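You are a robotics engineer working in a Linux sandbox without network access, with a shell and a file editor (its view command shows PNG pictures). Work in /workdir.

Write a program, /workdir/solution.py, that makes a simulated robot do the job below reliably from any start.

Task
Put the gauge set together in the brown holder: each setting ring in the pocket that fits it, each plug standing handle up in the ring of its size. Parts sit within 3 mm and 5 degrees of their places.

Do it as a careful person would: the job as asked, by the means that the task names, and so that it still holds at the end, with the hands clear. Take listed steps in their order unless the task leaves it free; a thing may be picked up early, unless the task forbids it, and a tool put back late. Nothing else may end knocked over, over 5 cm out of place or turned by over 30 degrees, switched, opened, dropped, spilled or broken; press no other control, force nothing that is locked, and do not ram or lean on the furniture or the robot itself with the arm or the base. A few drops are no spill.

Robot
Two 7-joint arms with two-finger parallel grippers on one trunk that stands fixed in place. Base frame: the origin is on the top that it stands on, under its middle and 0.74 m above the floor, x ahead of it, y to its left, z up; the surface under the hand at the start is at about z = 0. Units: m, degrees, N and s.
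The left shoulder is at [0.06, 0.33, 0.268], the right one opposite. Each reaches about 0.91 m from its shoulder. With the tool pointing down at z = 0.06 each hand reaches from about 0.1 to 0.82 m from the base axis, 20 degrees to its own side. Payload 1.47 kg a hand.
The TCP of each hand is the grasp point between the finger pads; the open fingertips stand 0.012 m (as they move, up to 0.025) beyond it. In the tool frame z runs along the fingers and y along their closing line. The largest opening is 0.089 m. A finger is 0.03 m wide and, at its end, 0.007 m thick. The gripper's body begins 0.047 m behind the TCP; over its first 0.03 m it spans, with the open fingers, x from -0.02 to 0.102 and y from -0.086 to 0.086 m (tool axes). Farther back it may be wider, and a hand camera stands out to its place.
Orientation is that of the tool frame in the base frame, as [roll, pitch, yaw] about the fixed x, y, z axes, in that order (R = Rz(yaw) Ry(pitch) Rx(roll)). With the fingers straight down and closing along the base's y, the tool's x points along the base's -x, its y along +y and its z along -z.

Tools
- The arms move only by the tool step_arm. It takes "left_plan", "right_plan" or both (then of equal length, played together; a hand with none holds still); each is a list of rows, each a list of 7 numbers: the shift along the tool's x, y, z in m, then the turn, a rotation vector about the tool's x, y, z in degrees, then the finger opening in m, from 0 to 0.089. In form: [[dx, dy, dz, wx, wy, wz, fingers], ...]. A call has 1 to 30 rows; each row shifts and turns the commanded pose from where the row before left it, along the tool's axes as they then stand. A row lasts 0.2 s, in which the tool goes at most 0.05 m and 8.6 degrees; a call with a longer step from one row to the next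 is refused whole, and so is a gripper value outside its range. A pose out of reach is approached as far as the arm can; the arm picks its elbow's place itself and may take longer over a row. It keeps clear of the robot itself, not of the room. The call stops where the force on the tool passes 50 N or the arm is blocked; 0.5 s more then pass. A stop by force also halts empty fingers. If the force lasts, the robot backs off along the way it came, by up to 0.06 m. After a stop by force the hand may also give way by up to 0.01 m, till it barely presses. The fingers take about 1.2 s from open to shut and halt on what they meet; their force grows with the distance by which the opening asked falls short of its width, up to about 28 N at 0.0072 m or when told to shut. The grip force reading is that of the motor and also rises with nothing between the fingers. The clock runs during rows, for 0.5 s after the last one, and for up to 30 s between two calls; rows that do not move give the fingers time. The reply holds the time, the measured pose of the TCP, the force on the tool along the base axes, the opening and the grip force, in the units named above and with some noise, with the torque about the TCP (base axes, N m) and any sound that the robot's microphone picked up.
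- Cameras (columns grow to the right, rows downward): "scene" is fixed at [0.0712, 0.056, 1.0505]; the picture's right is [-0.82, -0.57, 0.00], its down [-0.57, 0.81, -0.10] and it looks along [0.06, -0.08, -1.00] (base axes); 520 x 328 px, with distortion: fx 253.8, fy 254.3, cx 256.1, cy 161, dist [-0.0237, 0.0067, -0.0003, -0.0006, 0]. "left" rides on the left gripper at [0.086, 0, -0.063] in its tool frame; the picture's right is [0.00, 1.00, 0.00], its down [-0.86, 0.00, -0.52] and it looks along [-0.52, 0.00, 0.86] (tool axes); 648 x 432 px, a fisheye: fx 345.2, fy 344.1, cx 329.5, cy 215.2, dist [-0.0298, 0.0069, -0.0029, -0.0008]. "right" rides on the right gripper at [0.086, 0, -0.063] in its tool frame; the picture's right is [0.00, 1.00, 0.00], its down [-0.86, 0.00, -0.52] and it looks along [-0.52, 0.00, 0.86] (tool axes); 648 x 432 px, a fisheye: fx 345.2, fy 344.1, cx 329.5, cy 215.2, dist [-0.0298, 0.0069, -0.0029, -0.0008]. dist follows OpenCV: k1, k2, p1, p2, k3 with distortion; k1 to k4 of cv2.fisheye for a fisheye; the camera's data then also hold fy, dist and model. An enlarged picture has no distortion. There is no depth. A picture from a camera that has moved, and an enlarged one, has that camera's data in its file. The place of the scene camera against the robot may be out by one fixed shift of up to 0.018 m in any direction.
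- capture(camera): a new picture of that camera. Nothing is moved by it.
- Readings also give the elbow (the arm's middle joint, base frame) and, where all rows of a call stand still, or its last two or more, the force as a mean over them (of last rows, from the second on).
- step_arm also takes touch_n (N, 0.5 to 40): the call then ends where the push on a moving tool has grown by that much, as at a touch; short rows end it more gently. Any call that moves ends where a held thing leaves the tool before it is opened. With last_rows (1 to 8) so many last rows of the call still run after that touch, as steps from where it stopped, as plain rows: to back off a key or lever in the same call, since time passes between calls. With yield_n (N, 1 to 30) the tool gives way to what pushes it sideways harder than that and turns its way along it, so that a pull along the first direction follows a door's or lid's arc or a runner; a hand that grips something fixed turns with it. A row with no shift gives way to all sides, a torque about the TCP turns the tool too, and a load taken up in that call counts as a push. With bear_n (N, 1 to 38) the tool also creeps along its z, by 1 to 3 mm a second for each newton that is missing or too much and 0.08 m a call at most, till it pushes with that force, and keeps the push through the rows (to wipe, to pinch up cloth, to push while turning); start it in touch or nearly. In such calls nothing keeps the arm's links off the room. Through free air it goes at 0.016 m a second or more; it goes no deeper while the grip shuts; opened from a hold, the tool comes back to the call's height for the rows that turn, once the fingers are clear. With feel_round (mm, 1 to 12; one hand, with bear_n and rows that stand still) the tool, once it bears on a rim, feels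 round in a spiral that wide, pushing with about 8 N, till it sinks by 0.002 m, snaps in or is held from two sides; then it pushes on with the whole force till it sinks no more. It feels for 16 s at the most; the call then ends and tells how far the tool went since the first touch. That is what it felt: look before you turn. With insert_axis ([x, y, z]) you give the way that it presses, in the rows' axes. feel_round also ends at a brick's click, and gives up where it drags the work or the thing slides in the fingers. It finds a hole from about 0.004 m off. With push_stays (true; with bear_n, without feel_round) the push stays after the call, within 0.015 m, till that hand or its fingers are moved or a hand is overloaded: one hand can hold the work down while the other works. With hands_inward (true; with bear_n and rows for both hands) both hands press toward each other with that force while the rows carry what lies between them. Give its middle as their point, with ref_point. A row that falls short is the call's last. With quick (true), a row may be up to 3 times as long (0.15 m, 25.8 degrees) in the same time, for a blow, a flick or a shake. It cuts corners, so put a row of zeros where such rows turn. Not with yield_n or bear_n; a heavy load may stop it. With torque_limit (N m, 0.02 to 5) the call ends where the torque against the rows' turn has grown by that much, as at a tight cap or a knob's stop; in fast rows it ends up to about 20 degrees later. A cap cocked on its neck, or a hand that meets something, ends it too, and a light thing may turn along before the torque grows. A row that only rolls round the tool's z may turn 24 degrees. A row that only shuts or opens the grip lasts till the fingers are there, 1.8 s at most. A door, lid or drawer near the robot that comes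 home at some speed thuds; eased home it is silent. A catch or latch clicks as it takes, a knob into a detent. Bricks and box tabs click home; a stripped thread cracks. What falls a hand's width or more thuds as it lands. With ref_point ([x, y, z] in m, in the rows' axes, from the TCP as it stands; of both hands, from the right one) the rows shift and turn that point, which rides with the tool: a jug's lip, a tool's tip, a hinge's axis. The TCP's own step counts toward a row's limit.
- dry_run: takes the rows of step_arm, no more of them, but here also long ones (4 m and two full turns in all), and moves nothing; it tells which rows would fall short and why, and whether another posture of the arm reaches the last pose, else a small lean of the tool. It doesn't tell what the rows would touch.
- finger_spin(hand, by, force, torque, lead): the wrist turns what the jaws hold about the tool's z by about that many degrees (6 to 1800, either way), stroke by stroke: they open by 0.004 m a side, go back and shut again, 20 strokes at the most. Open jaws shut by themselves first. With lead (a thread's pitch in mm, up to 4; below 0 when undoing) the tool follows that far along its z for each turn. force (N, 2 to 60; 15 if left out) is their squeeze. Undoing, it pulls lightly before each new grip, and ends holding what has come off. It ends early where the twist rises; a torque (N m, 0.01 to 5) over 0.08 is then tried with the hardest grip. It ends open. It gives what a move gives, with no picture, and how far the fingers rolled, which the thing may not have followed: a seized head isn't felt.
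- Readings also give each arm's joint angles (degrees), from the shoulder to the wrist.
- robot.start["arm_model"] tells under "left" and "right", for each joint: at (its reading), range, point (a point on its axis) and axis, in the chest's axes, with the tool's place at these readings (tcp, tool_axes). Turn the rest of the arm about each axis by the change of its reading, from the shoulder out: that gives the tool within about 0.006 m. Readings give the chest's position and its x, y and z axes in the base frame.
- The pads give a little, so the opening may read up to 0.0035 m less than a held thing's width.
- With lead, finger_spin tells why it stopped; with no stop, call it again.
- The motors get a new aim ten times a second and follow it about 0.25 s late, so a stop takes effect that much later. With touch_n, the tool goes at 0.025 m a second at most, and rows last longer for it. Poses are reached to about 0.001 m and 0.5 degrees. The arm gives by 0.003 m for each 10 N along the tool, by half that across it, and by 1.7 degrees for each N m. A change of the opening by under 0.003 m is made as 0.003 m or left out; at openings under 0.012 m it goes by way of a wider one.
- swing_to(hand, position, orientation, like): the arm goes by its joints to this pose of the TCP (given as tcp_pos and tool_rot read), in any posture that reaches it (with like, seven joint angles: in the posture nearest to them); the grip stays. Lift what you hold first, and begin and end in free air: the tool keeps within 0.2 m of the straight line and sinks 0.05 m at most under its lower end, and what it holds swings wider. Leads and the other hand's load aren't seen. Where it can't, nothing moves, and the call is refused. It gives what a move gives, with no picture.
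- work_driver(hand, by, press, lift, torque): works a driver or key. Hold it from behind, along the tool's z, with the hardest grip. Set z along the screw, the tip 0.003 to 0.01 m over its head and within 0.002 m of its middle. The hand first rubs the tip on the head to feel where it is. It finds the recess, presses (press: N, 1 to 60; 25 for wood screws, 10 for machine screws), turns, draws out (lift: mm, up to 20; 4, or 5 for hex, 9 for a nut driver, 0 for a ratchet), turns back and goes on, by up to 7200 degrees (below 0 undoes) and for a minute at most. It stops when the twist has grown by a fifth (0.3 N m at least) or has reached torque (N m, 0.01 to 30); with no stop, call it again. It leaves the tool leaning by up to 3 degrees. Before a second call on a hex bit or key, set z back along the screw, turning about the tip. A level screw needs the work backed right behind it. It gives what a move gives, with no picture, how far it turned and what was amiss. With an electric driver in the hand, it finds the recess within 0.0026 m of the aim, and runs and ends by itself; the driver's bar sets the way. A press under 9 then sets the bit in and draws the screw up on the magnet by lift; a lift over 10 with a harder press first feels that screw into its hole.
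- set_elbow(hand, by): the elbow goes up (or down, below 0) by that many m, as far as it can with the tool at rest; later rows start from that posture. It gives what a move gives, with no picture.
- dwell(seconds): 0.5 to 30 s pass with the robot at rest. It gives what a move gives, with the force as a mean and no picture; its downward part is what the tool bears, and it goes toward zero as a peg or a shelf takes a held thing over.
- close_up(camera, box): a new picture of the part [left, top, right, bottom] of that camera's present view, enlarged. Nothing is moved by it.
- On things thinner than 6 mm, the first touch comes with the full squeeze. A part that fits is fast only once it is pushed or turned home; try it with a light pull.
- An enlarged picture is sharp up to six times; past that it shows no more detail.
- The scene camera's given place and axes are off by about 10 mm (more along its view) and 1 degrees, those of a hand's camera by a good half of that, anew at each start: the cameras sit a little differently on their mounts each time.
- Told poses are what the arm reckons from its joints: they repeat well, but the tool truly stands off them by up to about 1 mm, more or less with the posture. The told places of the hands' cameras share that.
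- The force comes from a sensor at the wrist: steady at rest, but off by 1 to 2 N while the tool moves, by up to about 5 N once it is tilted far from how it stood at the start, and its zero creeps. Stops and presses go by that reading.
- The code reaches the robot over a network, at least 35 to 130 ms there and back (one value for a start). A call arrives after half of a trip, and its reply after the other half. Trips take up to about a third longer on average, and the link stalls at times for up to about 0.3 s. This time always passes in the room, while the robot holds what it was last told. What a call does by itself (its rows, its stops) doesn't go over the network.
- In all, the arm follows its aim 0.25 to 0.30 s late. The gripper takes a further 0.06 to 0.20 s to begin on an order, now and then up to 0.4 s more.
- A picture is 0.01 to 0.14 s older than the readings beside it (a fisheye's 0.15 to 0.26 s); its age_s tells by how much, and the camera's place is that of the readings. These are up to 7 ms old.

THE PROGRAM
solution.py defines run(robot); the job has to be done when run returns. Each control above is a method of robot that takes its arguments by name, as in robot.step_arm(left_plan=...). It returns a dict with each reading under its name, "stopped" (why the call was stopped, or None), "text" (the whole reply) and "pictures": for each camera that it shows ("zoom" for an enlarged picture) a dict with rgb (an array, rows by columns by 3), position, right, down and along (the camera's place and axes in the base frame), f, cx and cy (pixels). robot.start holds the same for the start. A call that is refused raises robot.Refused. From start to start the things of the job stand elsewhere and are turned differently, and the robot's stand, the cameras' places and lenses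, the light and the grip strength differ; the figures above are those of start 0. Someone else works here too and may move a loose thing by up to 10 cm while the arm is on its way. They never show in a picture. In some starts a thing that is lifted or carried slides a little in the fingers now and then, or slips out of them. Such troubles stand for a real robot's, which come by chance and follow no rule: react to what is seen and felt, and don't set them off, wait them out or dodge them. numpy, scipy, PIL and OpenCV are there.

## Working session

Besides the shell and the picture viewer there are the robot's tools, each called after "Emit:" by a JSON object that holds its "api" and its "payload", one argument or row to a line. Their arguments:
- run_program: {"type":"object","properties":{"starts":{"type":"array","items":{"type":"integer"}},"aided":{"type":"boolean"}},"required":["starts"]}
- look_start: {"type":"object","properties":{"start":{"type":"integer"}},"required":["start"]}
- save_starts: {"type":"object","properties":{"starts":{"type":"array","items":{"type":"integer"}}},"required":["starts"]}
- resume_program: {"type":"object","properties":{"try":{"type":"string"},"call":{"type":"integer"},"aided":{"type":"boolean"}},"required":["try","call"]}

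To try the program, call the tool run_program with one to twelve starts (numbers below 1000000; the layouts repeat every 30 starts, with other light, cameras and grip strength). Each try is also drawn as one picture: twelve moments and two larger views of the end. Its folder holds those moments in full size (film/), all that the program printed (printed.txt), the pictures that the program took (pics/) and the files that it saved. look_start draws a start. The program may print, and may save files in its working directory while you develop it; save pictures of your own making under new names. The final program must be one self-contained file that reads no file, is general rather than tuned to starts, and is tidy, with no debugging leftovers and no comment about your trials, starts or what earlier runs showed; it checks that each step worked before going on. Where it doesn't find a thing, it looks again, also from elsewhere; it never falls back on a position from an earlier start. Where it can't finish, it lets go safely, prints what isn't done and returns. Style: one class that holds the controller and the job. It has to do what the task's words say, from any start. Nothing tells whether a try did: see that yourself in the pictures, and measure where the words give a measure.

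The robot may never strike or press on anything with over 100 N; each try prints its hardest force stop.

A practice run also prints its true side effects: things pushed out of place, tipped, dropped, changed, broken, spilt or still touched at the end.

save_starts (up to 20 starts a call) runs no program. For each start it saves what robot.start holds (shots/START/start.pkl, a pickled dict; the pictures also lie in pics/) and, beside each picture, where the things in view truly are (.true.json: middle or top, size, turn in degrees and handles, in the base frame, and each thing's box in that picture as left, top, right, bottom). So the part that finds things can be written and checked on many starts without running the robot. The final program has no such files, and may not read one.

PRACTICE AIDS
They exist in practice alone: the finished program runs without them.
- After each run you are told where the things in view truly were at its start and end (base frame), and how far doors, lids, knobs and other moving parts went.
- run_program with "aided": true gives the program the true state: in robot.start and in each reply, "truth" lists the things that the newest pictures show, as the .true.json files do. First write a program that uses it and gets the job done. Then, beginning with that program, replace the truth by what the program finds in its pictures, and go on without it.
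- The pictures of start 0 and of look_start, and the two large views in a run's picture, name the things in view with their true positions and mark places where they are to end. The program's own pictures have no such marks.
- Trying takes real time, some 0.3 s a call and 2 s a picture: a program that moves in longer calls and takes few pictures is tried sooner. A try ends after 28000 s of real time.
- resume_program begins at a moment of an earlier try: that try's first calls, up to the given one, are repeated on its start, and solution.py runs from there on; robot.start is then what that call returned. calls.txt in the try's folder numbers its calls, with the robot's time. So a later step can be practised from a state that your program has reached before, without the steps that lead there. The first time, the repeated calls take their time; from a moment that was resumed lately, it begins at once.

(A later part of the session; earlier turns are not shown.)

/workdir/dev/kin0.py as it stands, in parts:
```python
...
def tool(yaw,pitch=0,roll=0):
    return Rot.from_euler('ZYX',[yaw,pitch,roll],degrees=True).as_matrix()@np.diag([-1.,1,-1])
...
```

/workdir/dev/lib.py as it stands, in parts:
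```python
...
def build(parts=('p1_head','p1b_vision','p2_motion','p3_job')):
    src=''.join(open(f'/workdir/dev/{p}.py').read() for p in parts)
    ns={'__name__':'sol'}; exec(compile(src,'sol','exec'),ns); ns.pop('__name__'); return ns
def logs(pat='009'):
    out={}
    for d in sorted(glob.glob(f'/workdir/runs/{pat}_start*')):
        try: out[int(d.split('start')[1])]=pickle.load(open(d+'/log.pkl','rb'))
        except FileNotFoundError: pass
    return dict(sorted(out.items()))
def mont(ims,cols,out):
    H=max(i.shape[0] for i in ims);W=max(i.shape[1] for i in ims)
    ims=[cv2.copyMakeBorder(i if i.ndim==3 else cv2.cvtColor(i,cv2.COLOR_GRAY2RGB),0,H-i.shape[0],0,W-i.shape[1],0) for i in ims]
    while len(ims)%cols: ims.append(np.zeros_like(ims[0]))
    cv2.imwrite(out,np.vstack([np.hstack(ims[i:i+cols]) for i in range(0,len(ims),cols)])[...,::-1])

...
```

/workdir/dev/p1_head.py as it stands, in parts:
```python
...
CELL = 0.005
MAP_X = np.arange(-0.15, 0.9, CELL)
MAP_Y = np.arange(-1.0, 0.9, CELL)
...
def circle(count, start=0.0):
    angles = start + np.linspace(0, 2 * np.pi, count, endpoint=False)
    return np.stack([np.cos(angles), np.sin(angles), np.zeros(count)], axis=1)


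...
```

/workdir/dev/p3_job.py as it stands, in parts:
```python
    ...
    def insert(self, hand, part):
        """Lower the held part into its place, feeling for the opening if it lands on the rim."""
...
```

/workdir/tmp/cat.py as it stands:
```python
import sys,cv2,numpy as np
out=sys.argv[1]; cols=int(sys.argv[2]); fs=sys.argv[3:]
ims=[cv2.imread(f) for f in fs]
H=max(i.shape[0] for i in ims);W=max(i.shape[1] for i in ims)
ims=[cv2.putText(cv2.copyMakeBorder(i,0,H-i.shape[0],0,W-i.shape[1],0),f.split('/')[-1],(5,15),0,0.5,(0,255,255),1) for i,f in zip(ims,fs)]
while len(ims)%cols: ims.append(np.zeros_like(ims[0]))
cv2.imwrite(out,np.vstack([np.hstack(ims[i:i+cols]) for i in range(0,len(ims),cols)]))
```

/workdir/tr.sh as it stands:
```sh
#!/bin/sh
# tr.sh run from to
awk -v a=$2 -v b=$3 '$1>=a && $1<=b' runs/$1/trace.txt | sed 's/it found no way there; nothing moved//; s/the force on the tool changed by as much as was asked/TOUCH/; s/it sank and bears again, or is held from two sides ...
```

View /workdir/runs/011_start4/film.png

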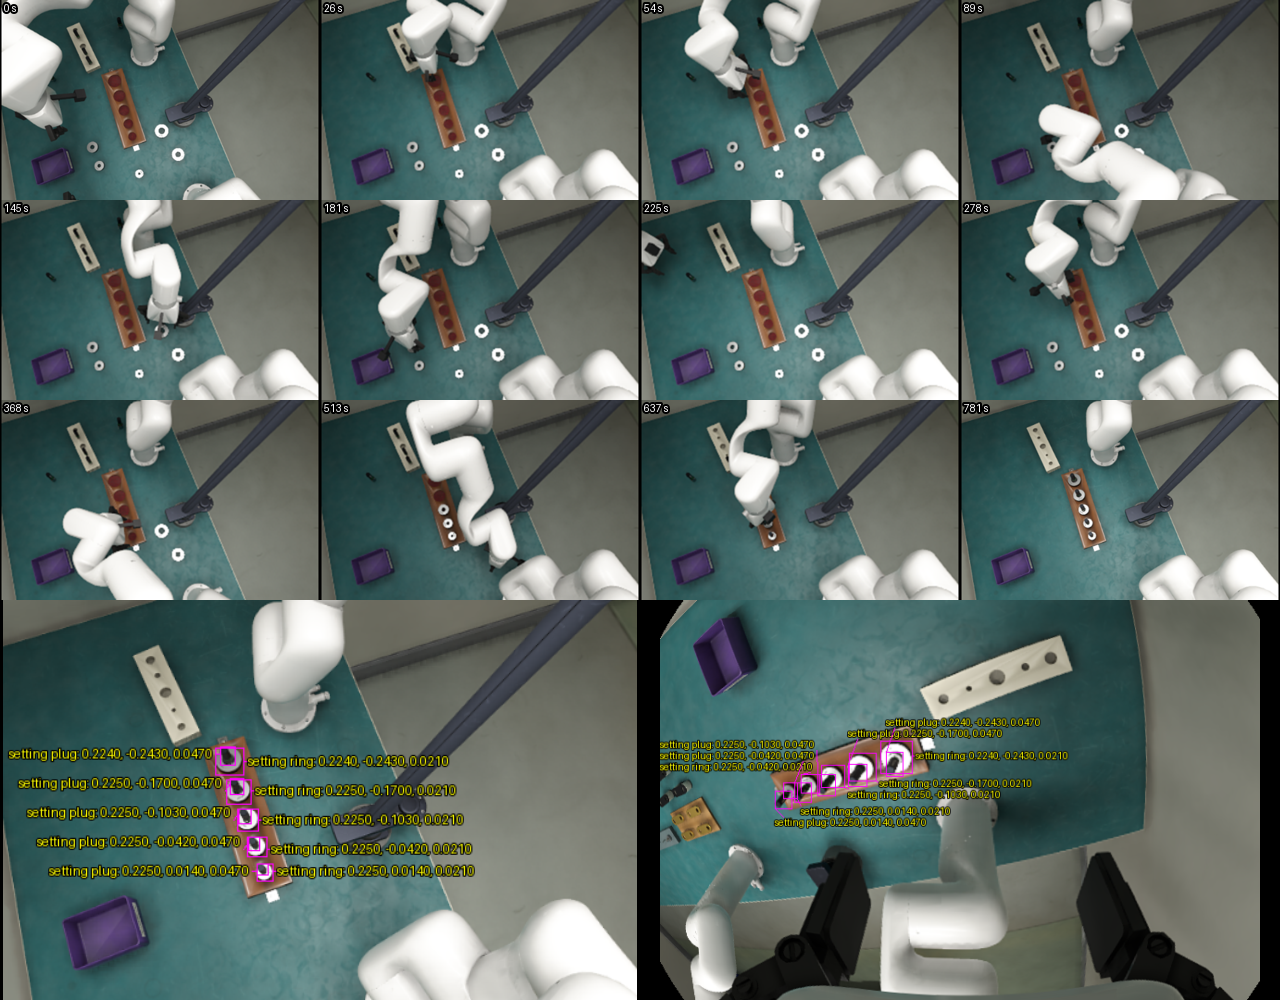

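View /workdir/tmp/a.png

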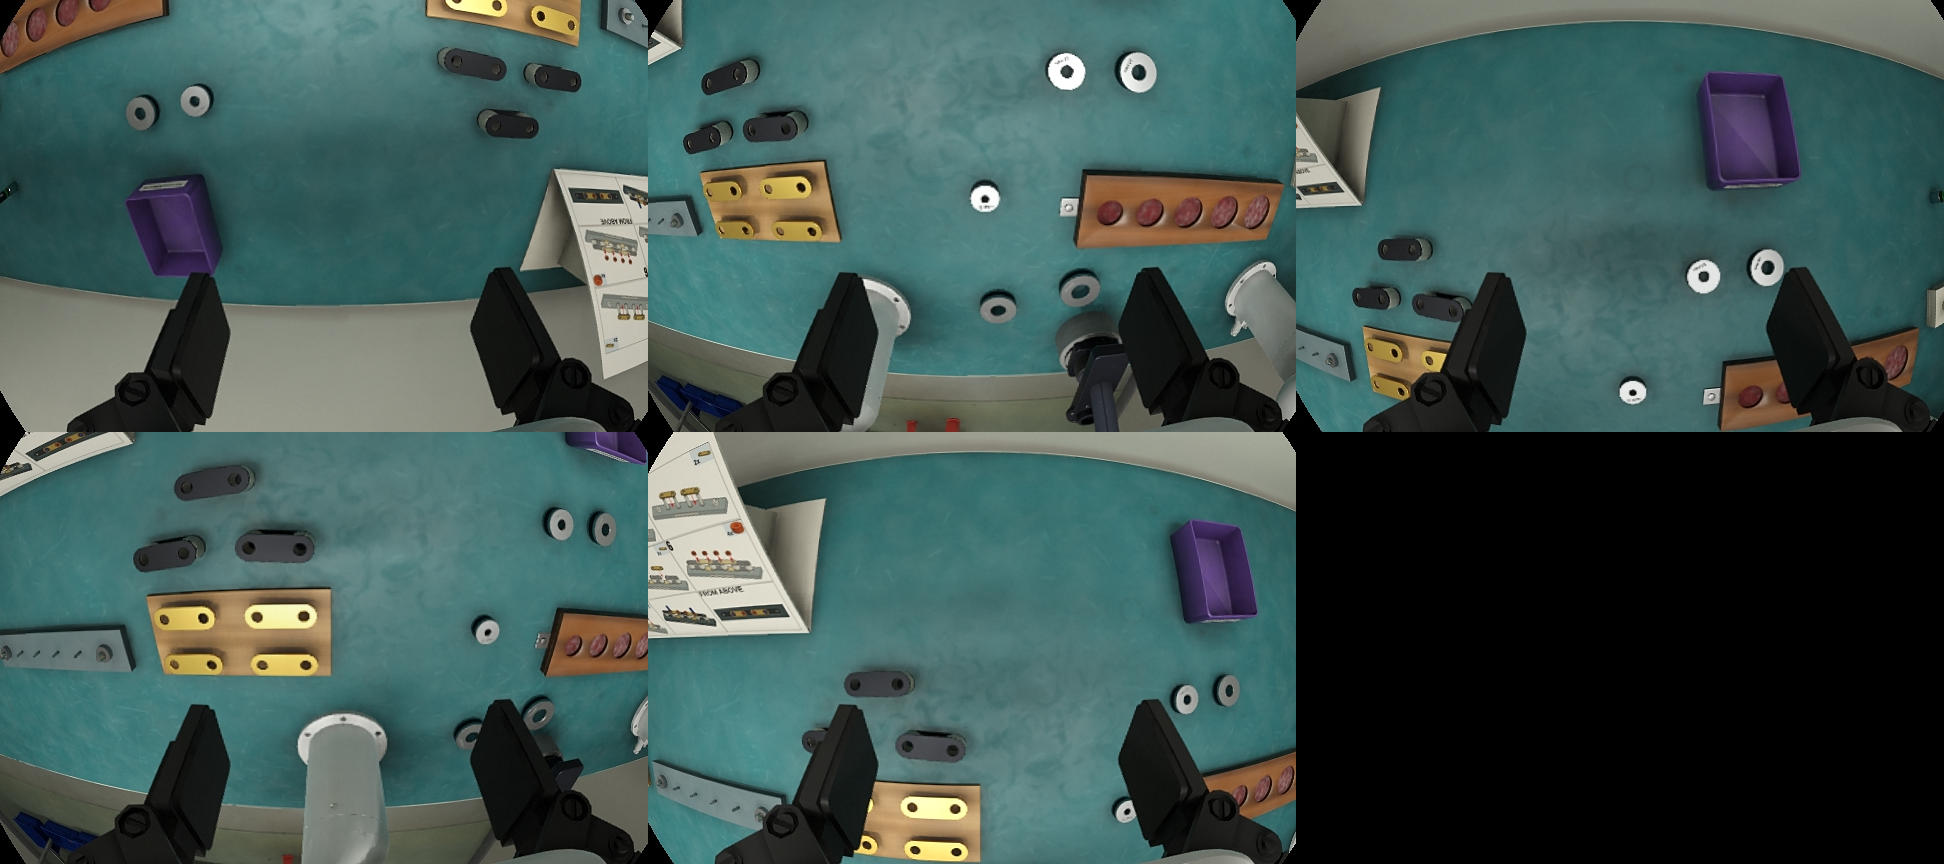

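```bash
cd /workdir; cat > tmp/t21.py <<'E'
import sys; sys.path.insert(0,'dev')
from lib import *
ns=build(); globals().update(ns); L=logs(sys.argv[1])
ims=[]
for s,l in L.items():
    t=l['terrain']; im=np.zeros(t.shape+(3,),np.uint8); im[t==0]=(0,140,140); im[(t>0)&(t<0.05)]=(200,150,60)
    im=cv2.resize(im[::-1,::-1],None,fx=1.65,fy=1.65,interpolation=cv2.INTER_NEAREST); cv2.putText(im,str(s),(5,20),0,0.7,(255,255,255))
    for x in np.arange(0,0.8,0.2):
        for y in np.arange(-0.8,0.81,0.2): cv2.circle(im,(int((MAP_Y[-1]-y)/CELL*1.65),int((MAP_X[-1]-x)/CELL*1.65)),2,(255,0,0),-1)
    ims.append(im); print(s,l['table'],l['pockets'][0])
v=[v for v in L[26]['views'] if v.n==354][0]; print(np.round(v.tool[1],2))
mont(ims,3,'tmp/a.png')
E
python3 tmp/t21.py 011; python3 tmp/cat.py tmp/b.png 2 runs/011_start26/film/0[6789]*.png; ls runs/011_start26/film
```

```text
2 namespace(front=np.float64(0.7750000000000008), right=np.float64(-0.7149999999999997)) [0.27513374 0.01439101]
4 namespace(front=np.float64(0.7250000000000008), right=np.float64(-0.7149999999999997)) [0.22541236 0.01340892]
6 namespace(front=np.float64(0.7650000000000008), right=np.float64(-0.7699999999999998)) [ 0.27449757 -0.03535424]
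23 namespace(front=np.float64(0.7750000000000008), right=np.float64(-0.7199999999999998)) [0.27469546 0.01290816]
26 namespace(front=0.68, right=np.float64(-0.6649999999999997)) [0.17532101 0.06476714]
27 namespace(front=np.float64(0.7150000000000007), right=np.float64(-0.7099999999999997)) [0.22523091 0.01343224]
[[ 0.5  -0.87 -0.  ]
 [-0.87 -0.5   0.  ]
 [-0.    0.   -1.  ]]
00_0s.png
01_28s.png
02_56s.png
03_85s.png
04_114s.png
05_174s.png
06_216s.png
07_269s.png
08_335s.png
09_443s.png
10_549s.png
11_652s.png
```

View /workdir/tmp/a.png

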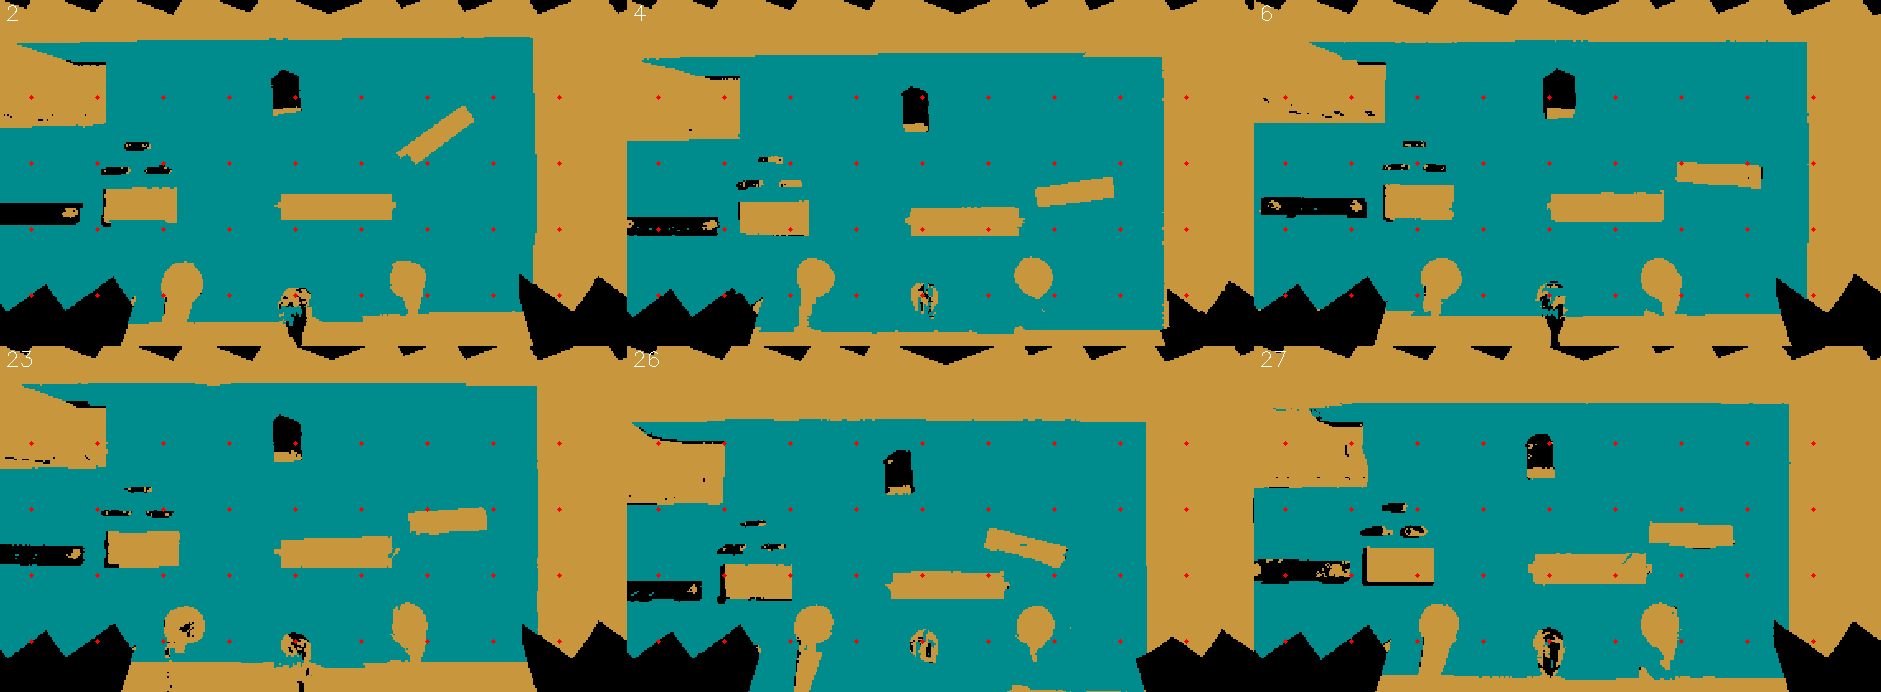

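View /workdir/tmp/b.png

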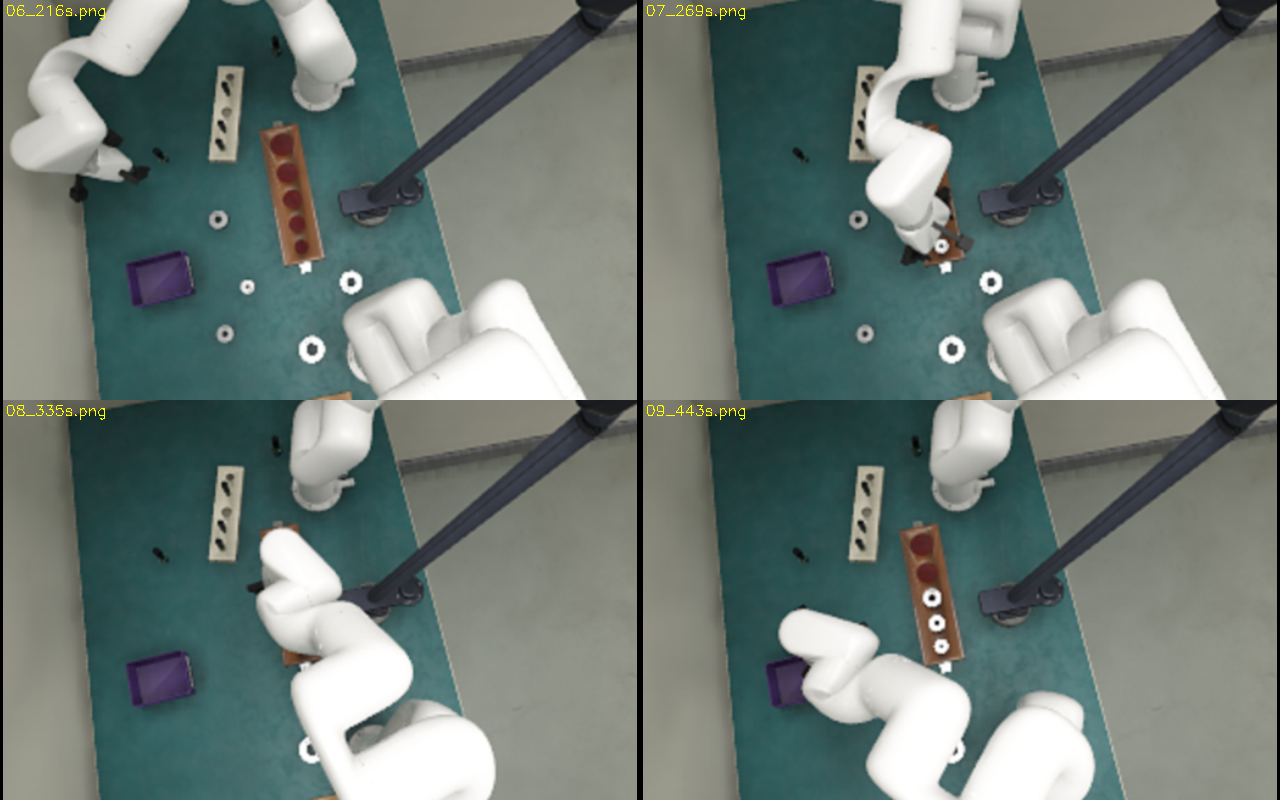

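```bash
cd /workdir; ./tr.sh 011_start4 140 298 200 | grep "inspect\|calib" ; grep -n "!!" runs/011_start6/trace.txt runs/011_start27/trace.txt | cut -c1-100;  grep -h "SLID" runs/011_*/trace.txt | cut -c1-230 | sed 's/ size \[[^]]*\]//'; grep -h "sits -> False" runs/011_*/trace.txt
```

```text
144  189.7  inspect ring 1.42 [76.1, 141.9, 18.0] [0. 0. 1.]
152  199.1  inspect plug 1.54 [128.4, -492.8, 54.0] [0. 0. 1.]
161  210.6  inspect plug 1.52 [312.9, -367.5, 54.0] [0. 0. 1.]
169  217.6  inspect plug 1.51 [480.4, -341.7, 54.0] [0. 0. 1.]
177  224.7  inspect plug 1.45 [321.1, -503.5, 54.0] [0. 0. 1.]
185  231.8  inspect plug 0.89 [491.5, 597.5, 54.0] [0. 0. 1.]
241  289.8  calibrate -> right [-4.4, 1.7, -12.8] [-0.42  0.2  -0.17] [[226.1, 14.7], [226.1, -40.3], [226.0, -101.3], [226.0, -168.5], [226.0, -241.4]] 0.725 -0.715
289  340.8  calibrate -> left [-7.2, 3.7, -2.0] [-0.38 -0.16  0.38] [[225.4, 13.4], [225.5, -41.6], [225.5, -102.8], [225.6, -169.9], [225.7, -243.5]] 0.725 -0.715
289  340.8  inspect plug 1.49 [301.3, -360.4, 54.0] [0. 0. 1.]
runs/011_start6/trace.txt:85:215  246.9    !! it is no longer where it was
runs/011_start6/trace.txt:97:243  284.6    !! the right hand did not arrive: stopped in row 4 (right
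runs/011_start6/trace.txt:149:346  415.0    !! the left hand was stopped on its way: stopped (left h
runs/011_start27/trace.txt:127:295  369.2    !! it is no longer where it was
runs/011_start27/trace.txt:222:457  606.7    !! the right hand did not arrive: out of reach
199  246.4    measure_grip -> [SLID 0.65 0.74] ring0 q0.74 sh[0.79 0.96] at [274.1, 16.9, 94.0] tilt 3.0 err [0.2, 1.4, -0.0] true tilt 0 grip [-2.4, -0.8, 32.6] axis [3.  0.1]
225  279.8    measure_grip -> [SLID 0.70 0.86] ring1 q0.86 sh[0.96 0.96] at [276.0, -40.2, 94.9] tilt 1.8 err [0.0, 0.5, -0.1] true tilt 0 grip [0.0, -0.7, 31.4] axis [1.7 0. ]
249  311.0    measure_grip -> [SLID 0.72 0.86] ring2 q0.86 sh[0.96 0.96] at [275.4, -100.7, 94.8] tilt 1.5 err [0.4, 1.0, -0.2] true tilt 0 grip [-0.8, -0.7, 32.8] axis [ 1.4 -0.2]
553  665.2    measure_grip -> [SLID 0.81 0.95] plug0 q0.95 sh[1. 1.] at [276.8, 15.7, 92.5] tilt 4.5 err [-0.8, -0.1, -1.6] true tilt 0 grip [2.3, 0.2, 67.4] axis [-4.8 -0.2]
578  703.6    measure_grip -> [SLID 0.80 0.94] plug1 q0.94 sh[1. 1.] at [277.0, -39.5, 93.6] tilt 4.3 err [1.2, -1.1, -1.5] true tilt 0 grip [1.3, 1.3, 66.2] axis [-4.1 -0.1]
603  747.4    measure_grip -> [SLID 0.86 0.96] plug2 q0.96 sh[1. 1.] at [276.4, -100.7, 94.2] tilt 3.0 err [2.1, -0.4, -1.8] true tilt 0 grip [-0.8, 1.1, 66.0] axis [-3.4 -0.1]
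209  255.8    measure_grip -> [SLID 0.75 0.87] ring0 q0.87 sh[0.98 1.  ] at [274.1, 13.5, 29.2] tilt 1.9 err [-0.8, 0.2, -0.8] true tilt 0 grip [-1.0, 0.1, 32.4] axis [2.1 0.1]
234  293.9    measure_grip -> [SLID 0.69 0.80] ring1 q0.80 sh[0.88 1.  ] at [274.9, -40.4, 29.8] tilt 1.8 err [-0.1, -0.7, -0.2] true tilt 0 grip [-0.5, -0.1, 32.4] axis [2.  0.1]
286  369.1    measure_grip -> [SLID 0.66 0.80] ring2 q0.80 sh[0.94 0.83] at [274.2, -102.8, 95.1] tilt 1.8 err [-0.9, -1.1, 0.0] true tilt 0 grip [0.7, 0.2, 32.0] axis [ 1.5 -0.2]
384  494.4    measure_grip -> [SLID 0.83 0.91] plug1 q0.91 sh[1.   0.96] at [276.0, -42.3, 93.6] tilt 3.9 err [0.7, -1.4, -0.5] true tilt 0 grip [0.3, 1.3, 66.3] axis [-4. -0.]
411  533.5    measure_grip -> [SLID 0.86 0.95] plug2 q0.95 sh[1. 1.] at [275.6, -101.5, 40.4] tilt 3.4 err [1.2, -1.5, -1.6] true tilt 0 grip [0.2, 1.1, 66.6] axis [-3.6  0.2]
201  246.7    measure_grip -> [SLID 0.75 0.88] ring0 q0.88 sh[0.98 0.96] at [174.0, 63.3, 94.2] tilt 2.2 err [-1.0, -1.4, -0.8] true tilt 0 grip [-1.0, -0.7, 32.6] axis [ 2.2 -0.1]
241  292.6    measure_grip -> [SLID 0.74 0.87] ring1 q0.87 sh[0.98 0.96] at [174.2, 10.2, 95.5] tilt 1.7 err [0.2, 0.9, 0.5] true tilt 0 grip [-1.4, -0.2, 31.8] axis [ 1.6 -0. ]
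266  322.6    measure_grip -> [SLID 0.76 0.88] ring2 q0.88 sh[0.98 1.  ] at [176.0, -50.9, 95.9] tilt 1.4 err [1.1, 1.9, -0.1] true tilt 0 grip [-0.9, -0.6, 32.3] axis [ 1.4 -0. ]
342  403.5      measure_grip -> [SLID 0.80 0.88] ring3 q0.88 sh[1. 1.] at [385.3, 50.8, 94.8] tilt 1.0 err [0.2, -0.1, -0.2] true tilt 0 grip [1.1, 0.1, 30.1] axis [ 1.1 -0.3]
454  542.2      measure_grip -> [SLID 0.78 0.89] ring4 q0.89 sh[0.98 1.  ] at [424.6, -29.8, 95.7] tilt 0.9 err [1.5, 1.1, -0.3] true tilt 0 grip [0.3, 0.4, 29.2] axis [ 0.7 -0. ]
477  576.1    measure_grip -> [SLID 0.66 0.75] ring4 q0.75 sh[0.77 0.92] at [174.2, -192.1, 94.8] tilt 1.4 err [-0.6, 1.1, -0.2] true tilt 0 grip [-0.6, -0.9, 29.5] axis [ 1. -0.]
201  238.7    measure_grip -> [SLID 0.73 0.86] ring0 q0.86 sh[0.98 0.96] at [224.4, 15.6, 29.0] tilt 2.2 err [0.4, 0.2, 0.0] true tilt 0 grip [-1.6, -0.2, 32.6] axis [ 2.2 -0.1]
228  278.5    measure_grip -> [SLID 0.72 0.82] ring1 q0.82 sh[0.9 1. ] at [224.3, -39.1, 29.4] tilt 1.9 err [0.4, 1.6, -0.6] true tilt 0 grip [-2.1, -0.6, 32.2] axis [1.8 0.2]
250  305.7    measure_grip -> [SLID 0.66 0.81] ring2 q0.81 sh[0.92 0.92] at [225.4, -103.2, 95.8] tilt 1.4 err [0.5, 1.6, -0.2] true tilt 0 grip [-0.4, -0.5, 31.7] axis [ 1.4 -0.1]
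276  344.0    measure_grip -> [SLID 0.66 0.75] ring3 q0.75 sh[0.92 0.83] at [225.4, -168.6, 94.2] tilt 1.6 err [0.5, 0.2, -0.8] true tilt 0 grip [-1.0, -0.0, 30.7] axis [ 1.4 -0.3]
325  407.2    measure_grip -> [SLID 0.61 0.72] ring4 q0.72 sh[0.9  0.62] at [225.3, -243.4, 95.4] tilt 1.4 err [0.4, -0.6, 0.4] true tilt 0 grip [-0.4, -0.2, 29.8] axis [1.3 0.1]
351  444.9    measure_grip -> [SLID 0.87 0.95] plug0 q0.95 sh[1. 1.] at [226.2, 12.6, 93.7] tilt 3.6 err [-1.3, 2.3, -1.4] true tilt 0 grip [1.2, -0.5, 66.5] axis [-3.4 -0. ]
379  482.2    measure_grip -> [SLID 0.84 0.94] plug1 q0.94 sh[1. 1.] at [225.8, -42.9, 93.9] tilt 3.9 err [-0.4, 2.1, -1.2] true tilt 0 grip [1.5, -0.7, 66.3] axis [-4.  0.]
479  629.0    measure_grip -> [SLID 0.79 0.87] plug4 q0.87 sh[0.92 1.  ] at [229.1, -244.1, 96.3] tilt 1.3 err [-0.4, 1.5, 0.2] true tilt 0 grip [29.5, -0.6, 55.5] axis [-29.9  -0. ]
314  397.5    measure_grip -> [SLID 0.70 0.86] ring0 q0.86 sh[1.   0.96] at [226.8, 12.1, 94.3] tilt 2.7 err [0.8, -0.4, -0.7] true tilt 0 grip [-2.4, 0.8, 33.1] axis [2.7 0.2]
354  442.6    measure_grip -> [SLID 0.62 0.77] ring1 q0.77 sh[0.94 0.71] at [225.2, -40.8, 94.9] tilt 2.2 err [0.3, -0.1, -0.1] true tilt 0 grip [-0.7, -0.1, 32.2] axis [1.8 0. ]
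378  472.6    measure_grip -> [SLID 0.56 0.71] ring2 q0.71 sh[0.98 0.67] at [226.2, -101.6, 95.6] tilt 2.6 err [0.2, 0.0, -0.4] true tilt 0 grip [-1.2, -0.6, 32.3] axis [2.8 0.3]
410  518.6    measure_grip -> [SLID 0.75 0.86] ring3 q0.86 sh[0.98 1.  ] at [227.4, -170.0, 94.9] tilt 1.3 err [1.3, 0.2, -0.1] true tilt 0 grip [-0.4, 1.2, 30.6] axis [ 1.6 -0.2]
435  550.7    measure_grip -> [SLID 0.62 0.76] ring4 q0.76 sh[0.96 0.67] at [225.4, -243.6, 94.4] tilt 1.1 err [0.4, -0.7, 0.4] true tilt 0 grip [0.6, 0.3, 28.3] axis [ 1.2 -0.2]
460  581.0    measure_grip -> [SLID 0.81 0.94] plug0 q0.94 sh[1. 1.] at [227.4, 14.7, 92.5] tilt 4.3 err [-1.2, 0.7, -2.6] true tilt 0 grip [2.1, -0.2, 67.9] axis [-4.4 -0. ]
488  618.0    measure_grip -> [SLID 0.85 0.94] plug1 q0.94 sh[1. 1.] at [227.9, -43.3, 92.8] tilt 3.7 err [-0.3, 1.6, -2.2] true tilt 0 grip [2.8, -1.3, 67.0] axis [-3.7  0.1]
513  654.3    measure_grip -> [SLID 0.87 0.95] plug2 q0.95 sh[1. 1.] at [227.5, -102.3, 92.7] tilt 3.5 err [-0.5, 1.4, -1.4] true tilt 1 grip [2.7, -0.6, 66.3] axis [-3.5  0. ]
197  225.1    measure_grip -> [SLID 0.67 0.84] ring0 q0.84 sh[0.96 0.88] at [272.9, -35.1, 94.5] tilt 2.3 err [-0.9, 1.6, -0.5] true tilt 0 grip [-0.9, 0.5, 32.5] axis [2.2 0.1]
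272  317.6    measure_grip -> [SLID 0.78 0.86] ring1 q0.86 sh[0.96 1.  ] at [273.6, -90.7, 29.8] tilt 1.7 err [-0.3, 0.0, -0.2] true tilt 0 grip [0.3, 0.4, 33.0] axis [1.6 0.2]
295  346.8    measure_grip -> [SLID 0.68 0.78] ring2 q0.78 sh[0.88 0.88] at [274.3, -151.3, 95.3] tilt 1.3 err [-0.6, -0.5, 0.3] true tilt 0 grip [0.3, 1.0, 32.1] axis [1.6 0. ]
320  378.7    measure_grip -> [SLID 0.69 0.80] ring3 q0.80 sh[0.92 0.92] at [273.2, -218.4, 95.4] tilt 1.7 err [-0.8, 1.4, 0.4] true tilt 0 grip [-1.2, 0.6, 31.6] axis [ 1.7 -0.2]
374  452.6    measure_grip -> [SLID 0.72 0.84] ring4 q0.84 sh[0.96 0.83] at [273.7, -291.2, 94.3] tilt 1.1 err [-0.4, 0.6, 0.3] true tilt 0 grip [0.2, 0.9, 28.1] axis [ 1.2 -0.1]
401  484.6    measure_grip -> [SLID 0.76 0.91] plug0 q0.91 sh[1. 1.] at [274.9, -37.5, 39.3] tilt 5.1 err [-3.1, -0.7, -1.8] true tilt 0 grip [0.1, 1.3, 67.7] axis [-4.6  0.1]
427  522.9    measure_grip -> [SLID 0.81 0.93] plug1 q0.93 sh[0.98 1.  ] at [273.5, -92.8, 39.4] tilt 3.8 err [-1.3, 0.4, -1.6] true tilt 0 grip [1.1, 1.2, 66.8] axis [-4.1 -0. ]
452  561.1    measure_grip -> [SLID 0.87 0.96] plug2 q0.96 sh[1. 1.] at [275.1, -153.0, 39.4] tilt 3.8 err [-1.9, -0.8, -1.7] true tilt 0 grip [0.2, 1.3, 66.2] axis [-3.5  0.1]
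517  649.9    measure_grip -> [SLID 0.72 0.94] plug4 q0.94 sh[1. 1.] at [274.5, -290.9, 91.4] tilt 1.6 err [-0.2, -1.8, -0.6] true tilt 0 grip [0.8, 0.2, 68.7] axis [-1.7 -0.2]
211  260.0    sits -> False off [-0.8, 0.4, 3.7]
218  265.3    sits -> False off [-0.6, 0.2, 3.9]
324  411.0    sits -> False off [0.3, 3.1, 3.6]
331  416.1    sits -> False off [0.9, 3.1, 5.5]
```

```bash
cd /workdir; ./tr.sh 011_start6 232 262 200; ./tr.sh 011_start6 336 366 200;  ./tr.sh 011_start6 505 522 200;  ./tr.sh 011_start27 448 475 260; ./tr.sh 011_start23 205 226 200
```

```text
235  274.0    measure ring1 q0.77 sh[1.   0.96] at [90.4, 30.8, 0.0] tilt 0.0 err [-1.6, -1.2, 0.0] true tilt 0
237  279.3    step_arm right {'touch_n': 4} [90.4, 30.7, 32.1] F [-0.3, -0.1, 0.4] w 0.0601  [] 
238  279.3    measure ring1 q0.76 sh[1. 1.] at [91.1, 30.8, 0.1] tilt 0.0 err [-0.9, -1.2, 0.1] true tilt 0
239  281.3    pick -> right cost 0.8 direct True q [ 82.   4.   3. 151.  -1.  25.  70.] w 0.038 grip [0.7, 0.1, 32.0]
243  284.6    step_arm right {} [136.2, 0.4, 127.3] F [-0.2, -0.2, 0.4] w 0.0  4 (right hand): the held thing left the tool ['heard: thud'] 
243  284.6    !! the right hand did not arrive: stopped in row 4 (right hand): the held thing left the tool; the commanded pose is now the measured one
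243  284.6  recover 
244  286.6  recover 
244  286.6  assemble the 12 mm ring
244  286.6    search [0.13676998 0.00038174 0.09525404]
249  290.8      inspect ring 1.48 [104.1, 22.6, 18.0] [0. 0. 1.]
255  295.7        measure ring1 q0.79 sh[1.   0.71] at [105.4, 21.3, 0.0] tilt 0.0 err [-0.6, -0.7, 0.0] true tilt 0
261  303.7    measure ring1 q0.77 sh[1.   0.92] at [104.5, 21.4, 0.0] tilt 0.0 err [-1.5, -0.6, 0.0] true tilt 0
336  400.9    measure ring4 q0.70 sh[1.   0.83] at [351.5, 174.4, 0.1] tilt 0.0 err [-0.5, 0.4, 0.1] true tilt 0
338  406.2    step_arm left {'touch_n': 4} [351.7, 174.5, 28.3] F [0.0, -0.1, -0.2] w 0.0776  [] 
339  406.2    measure ring4 q0.62 sh[1.   0.92] at [351.1, 174.8, 0.1] tilt 0.0 err [-0.9, 0.8, 0.1] true tilt 0
341  409.5    pick -> left cost 1.4 direct True q [ 25.  -0.   3. 158.  -0.  23. -32.] w 0.0556 grip [0.6, 0.3, 28.4]
346  415.0    swing_to left {} [387.3, 63.7, 200.4] F [-1.2, -2.6, -0.1] w 0.0452 hand): the held thing left the tool ['heard: thud'] (array([ 71.,  41.,   0.,  68.,  -0.,  71., 131.]), [35.1, -7.5, 3
346  415.0    !! the left hand was stopped on its way: stopped (left hand): the held thing left the tool; the commanded pose is now the measured one
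346  415.0  recover 
346  415.0  recover 
347  416.8  assemble the 25 mm ring
347  416.8    search [0.38751257 0.06282348 0.17201488]
351  422.1      inspect ring 1.40 [384.4, 91.1, 18.0] [0. 0. 1.]
358  430.4        measure ring4 q0.84 sh[1.   0.71] at [382.4, 91.4, 0.0] tilt 0.0 err [-1.6, 0.4, 0.0] true tilt 0
364  437.8    measure ring4 q0.62 sh[1.   0.79] at [383.2, 91.6, 0.1] tilt 0.0 err [-0.8, 0.6, 0.1] true tilt 0
366  443.0    step_arm left {'touch_n': 4} [383.0, 91.7, 28.3] F [0.1, -0.2, -0.2] w 0.078  [] 
508  639.4    measure plug4 q0.96 sh[1. 1.] at [473.1, -480.0, 0.2] tilt 0.0 err [0.1, -2.0, 0.2] true tilt 0
510  643.0    step_arm right {'touch_n': 4} [473.1, -480.2, 64.4] F [-0.4, -0.1, 0.7] w 0.0456  [] 
511  643.0    measure plug4 q0.97 sh[1. 1.] at [472.8, -479.9, -0.5] tilt 0.0 err [-0.2, -1.9, -0.5] true tilt 0
512  644.7    pick -> right cost 2.0 direct True q [ 15.  12. -34. 134.  12.  36. -88.] w 0.016 grip [0.1, -0.2, 64.9]
516  649.9    carry -> True q [ 25. -53. -15. 168. -13.  65. -83.]
517  649.9    measure_grip -> [SLID 0.72 0.94] plug4 q0.94 sh[1. 1.] at [274.5, -290.9, 91.4] tilt 1.6 err [-0.2, -1.8, -0.6] true tilt 0 grip [0.8, 0.2, 68.7] axis [-1.7 -0.2]
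517  649.9    measure ring4 q0.78 sh[0.88 1.  ] at [274.9, -292.1, 12.0] tilt 0.0 err [-0.1, -1.1, 0.0] true tilt 0
517  649.9    sits -> True off [0.3, -0.5, 0.0]
517  649.9    sight_seat -> [0.3, -0.5, 0.0]
519  652.0    measure_grip -> [firm 0.96 0.97] plug4 q0.96 sh[1. 1.] at [274.4, -292.3, 42.1] tilt 0.2 err [0.4, -1.4, -0.9] true tilt 1 grip [0.8, 0.2, 68.7] axis [-1.7 -0.2]
521  656.5    step_arm right {'touch_n': 3} [274.4, -290.8, 91.3] F [0.6, -1.0, -1.3] w 0.016  13 (right hand): TOUCH [] 
522  672.3    step_arm right {'feel_round': 4} [275.0, -294.2, 80.4] F [-0.6, -0.8, 1.1] w 0.016  5 (right hand): SANK [] 
522  672.3    insert -> foot 11.7
453  603.2    measure plug4 q0.93 sh[0.95 1.  ] at [151.1, -374.0, 1.1] tilt 0.0 err [-0.9, 1.0, 1.1] true tilt 0
455  605.7    step_arm right {'touch_n': 4} [155.7, -375.4, 106.1] F [0.9, 0.0, 0.6] w 0.0464  [] 
456  605.7    measure plug4 q0.91 sh[0.93 1.  ] at [151.8, -374.4, 0.4] tilt 0.0 err [-0.2, 0.6, 0.4] true tilt 0
457  606.7    !! the right hand did not arrive: out of reach
457  606.7  recover 
459  608.0  recover 
459  608.0  assemble the 25 mm plug
463  613.9    dry right hand would fall short: row 3 (row 3: the arm would meet the robot's body; short by 0.041 m and 0.0 degrees; no clear posture reaches the last pose from here; it does with the tool turned by [7.0, -12.0, -5.0] degrees about t
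465  615.0    dry right hand would fall short: row 3 (row 3: the arm would meet the robot's body; short by 0.058 m and 0.0 degrees; no clear posture reaches the last pose from here)
469  617.6    measure plug4 q0.94 sh[1. 1.] at [152.1, -374.3, 0.8] tilt 0.0 err [0.1, 0.7, 0.8] true tilt 0
471  621.8    step_arm right {'touch_n': 4} [156.3, -376.6, 64.2] F [1.3, 0.3, 0.3] w 0.0464  [] 
472  621.8    measure plug4 q0.75 sh[1. 1.] at [148.0, -372.1, -0.9] tilt 0.0 err [-4.0, 2.9, -0.9] true tilt 0
474  624.6    pick -> right cost 14.3 direct True q [-24. -30.  -3. 174.  -1.  66.   2.] w 0.0183 grip [25.9, 0.4, 59.3]
206  253.9    carry -> True q [ 28.  -9.  28. 144.   6.  44. -24.]
207  253.9    measure_grip -> [firm 0.71 0.67] ring0 q0.71 sh[0.83 0.92] at [274.3, 12.0, 94.6] tilt 0.4 err [-0.7, -0.9, -0.4] true tilt 0 grip [-0.3, -0.2, 32.0] axis [0.  0.1]
207  253.9    sight_seat -> [0.1, 0.5, 0.0]
209  255.8    measure_grip -> [SLID 0.75 0.87] ring0 q0.87 sh[0.98 1.  ] at [274.1, 13.5, 29.2] tilt 1.9 err [-0.8, 0.2, -0.8] true tilt 0 grip [-1.0, 0.1, 32.4] axis [2.1 0.1]
211  259.5    step_arm left {'touch_n': 3} [274.6, 13.7, 49.4] F [0.3, 0.3, -0.5] w 0.0315  9 (left hand): TOUCH [] 
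212  267.4    step_arm left {'feel_round': 4} [273.8, 13.9, 44.5] F [0.2, 0.8, 0.3] w 0.0315  5 (left hand): SANK [] 
212  267.4    insert -> foot 12.1
217  272.5    measure ring0 q0.74 sh[1.   0.96] at [274.1, 12.9, 12.0] tilt 0.0 err [0.1, -1.1, 0.0] true tilt 0
217  272.5    sits -> True off [-0.6, 0.0, 0.0]
217  272.5  assemble the 12 mm ring
223  279.8    measure ring1 q0.72 sh[1.   0.88] at [446.2, 106.0, 0.0] tilt 0.0 err [-0.8, -1.0, 0.0] true tilt 0
225  285.1    step_arm left {'touch_n': 4} [446.7, 106.4, 32.2] F [0.2, 0.3, 0.0] w 0.0604  [] 
226  285.1    measure ring1 q0.66 sh[1. 1.] at [446.5, 106.4, 0.1] tilt 0.0 err [-0.5, -0.6, 0.1] true tilt 0
```

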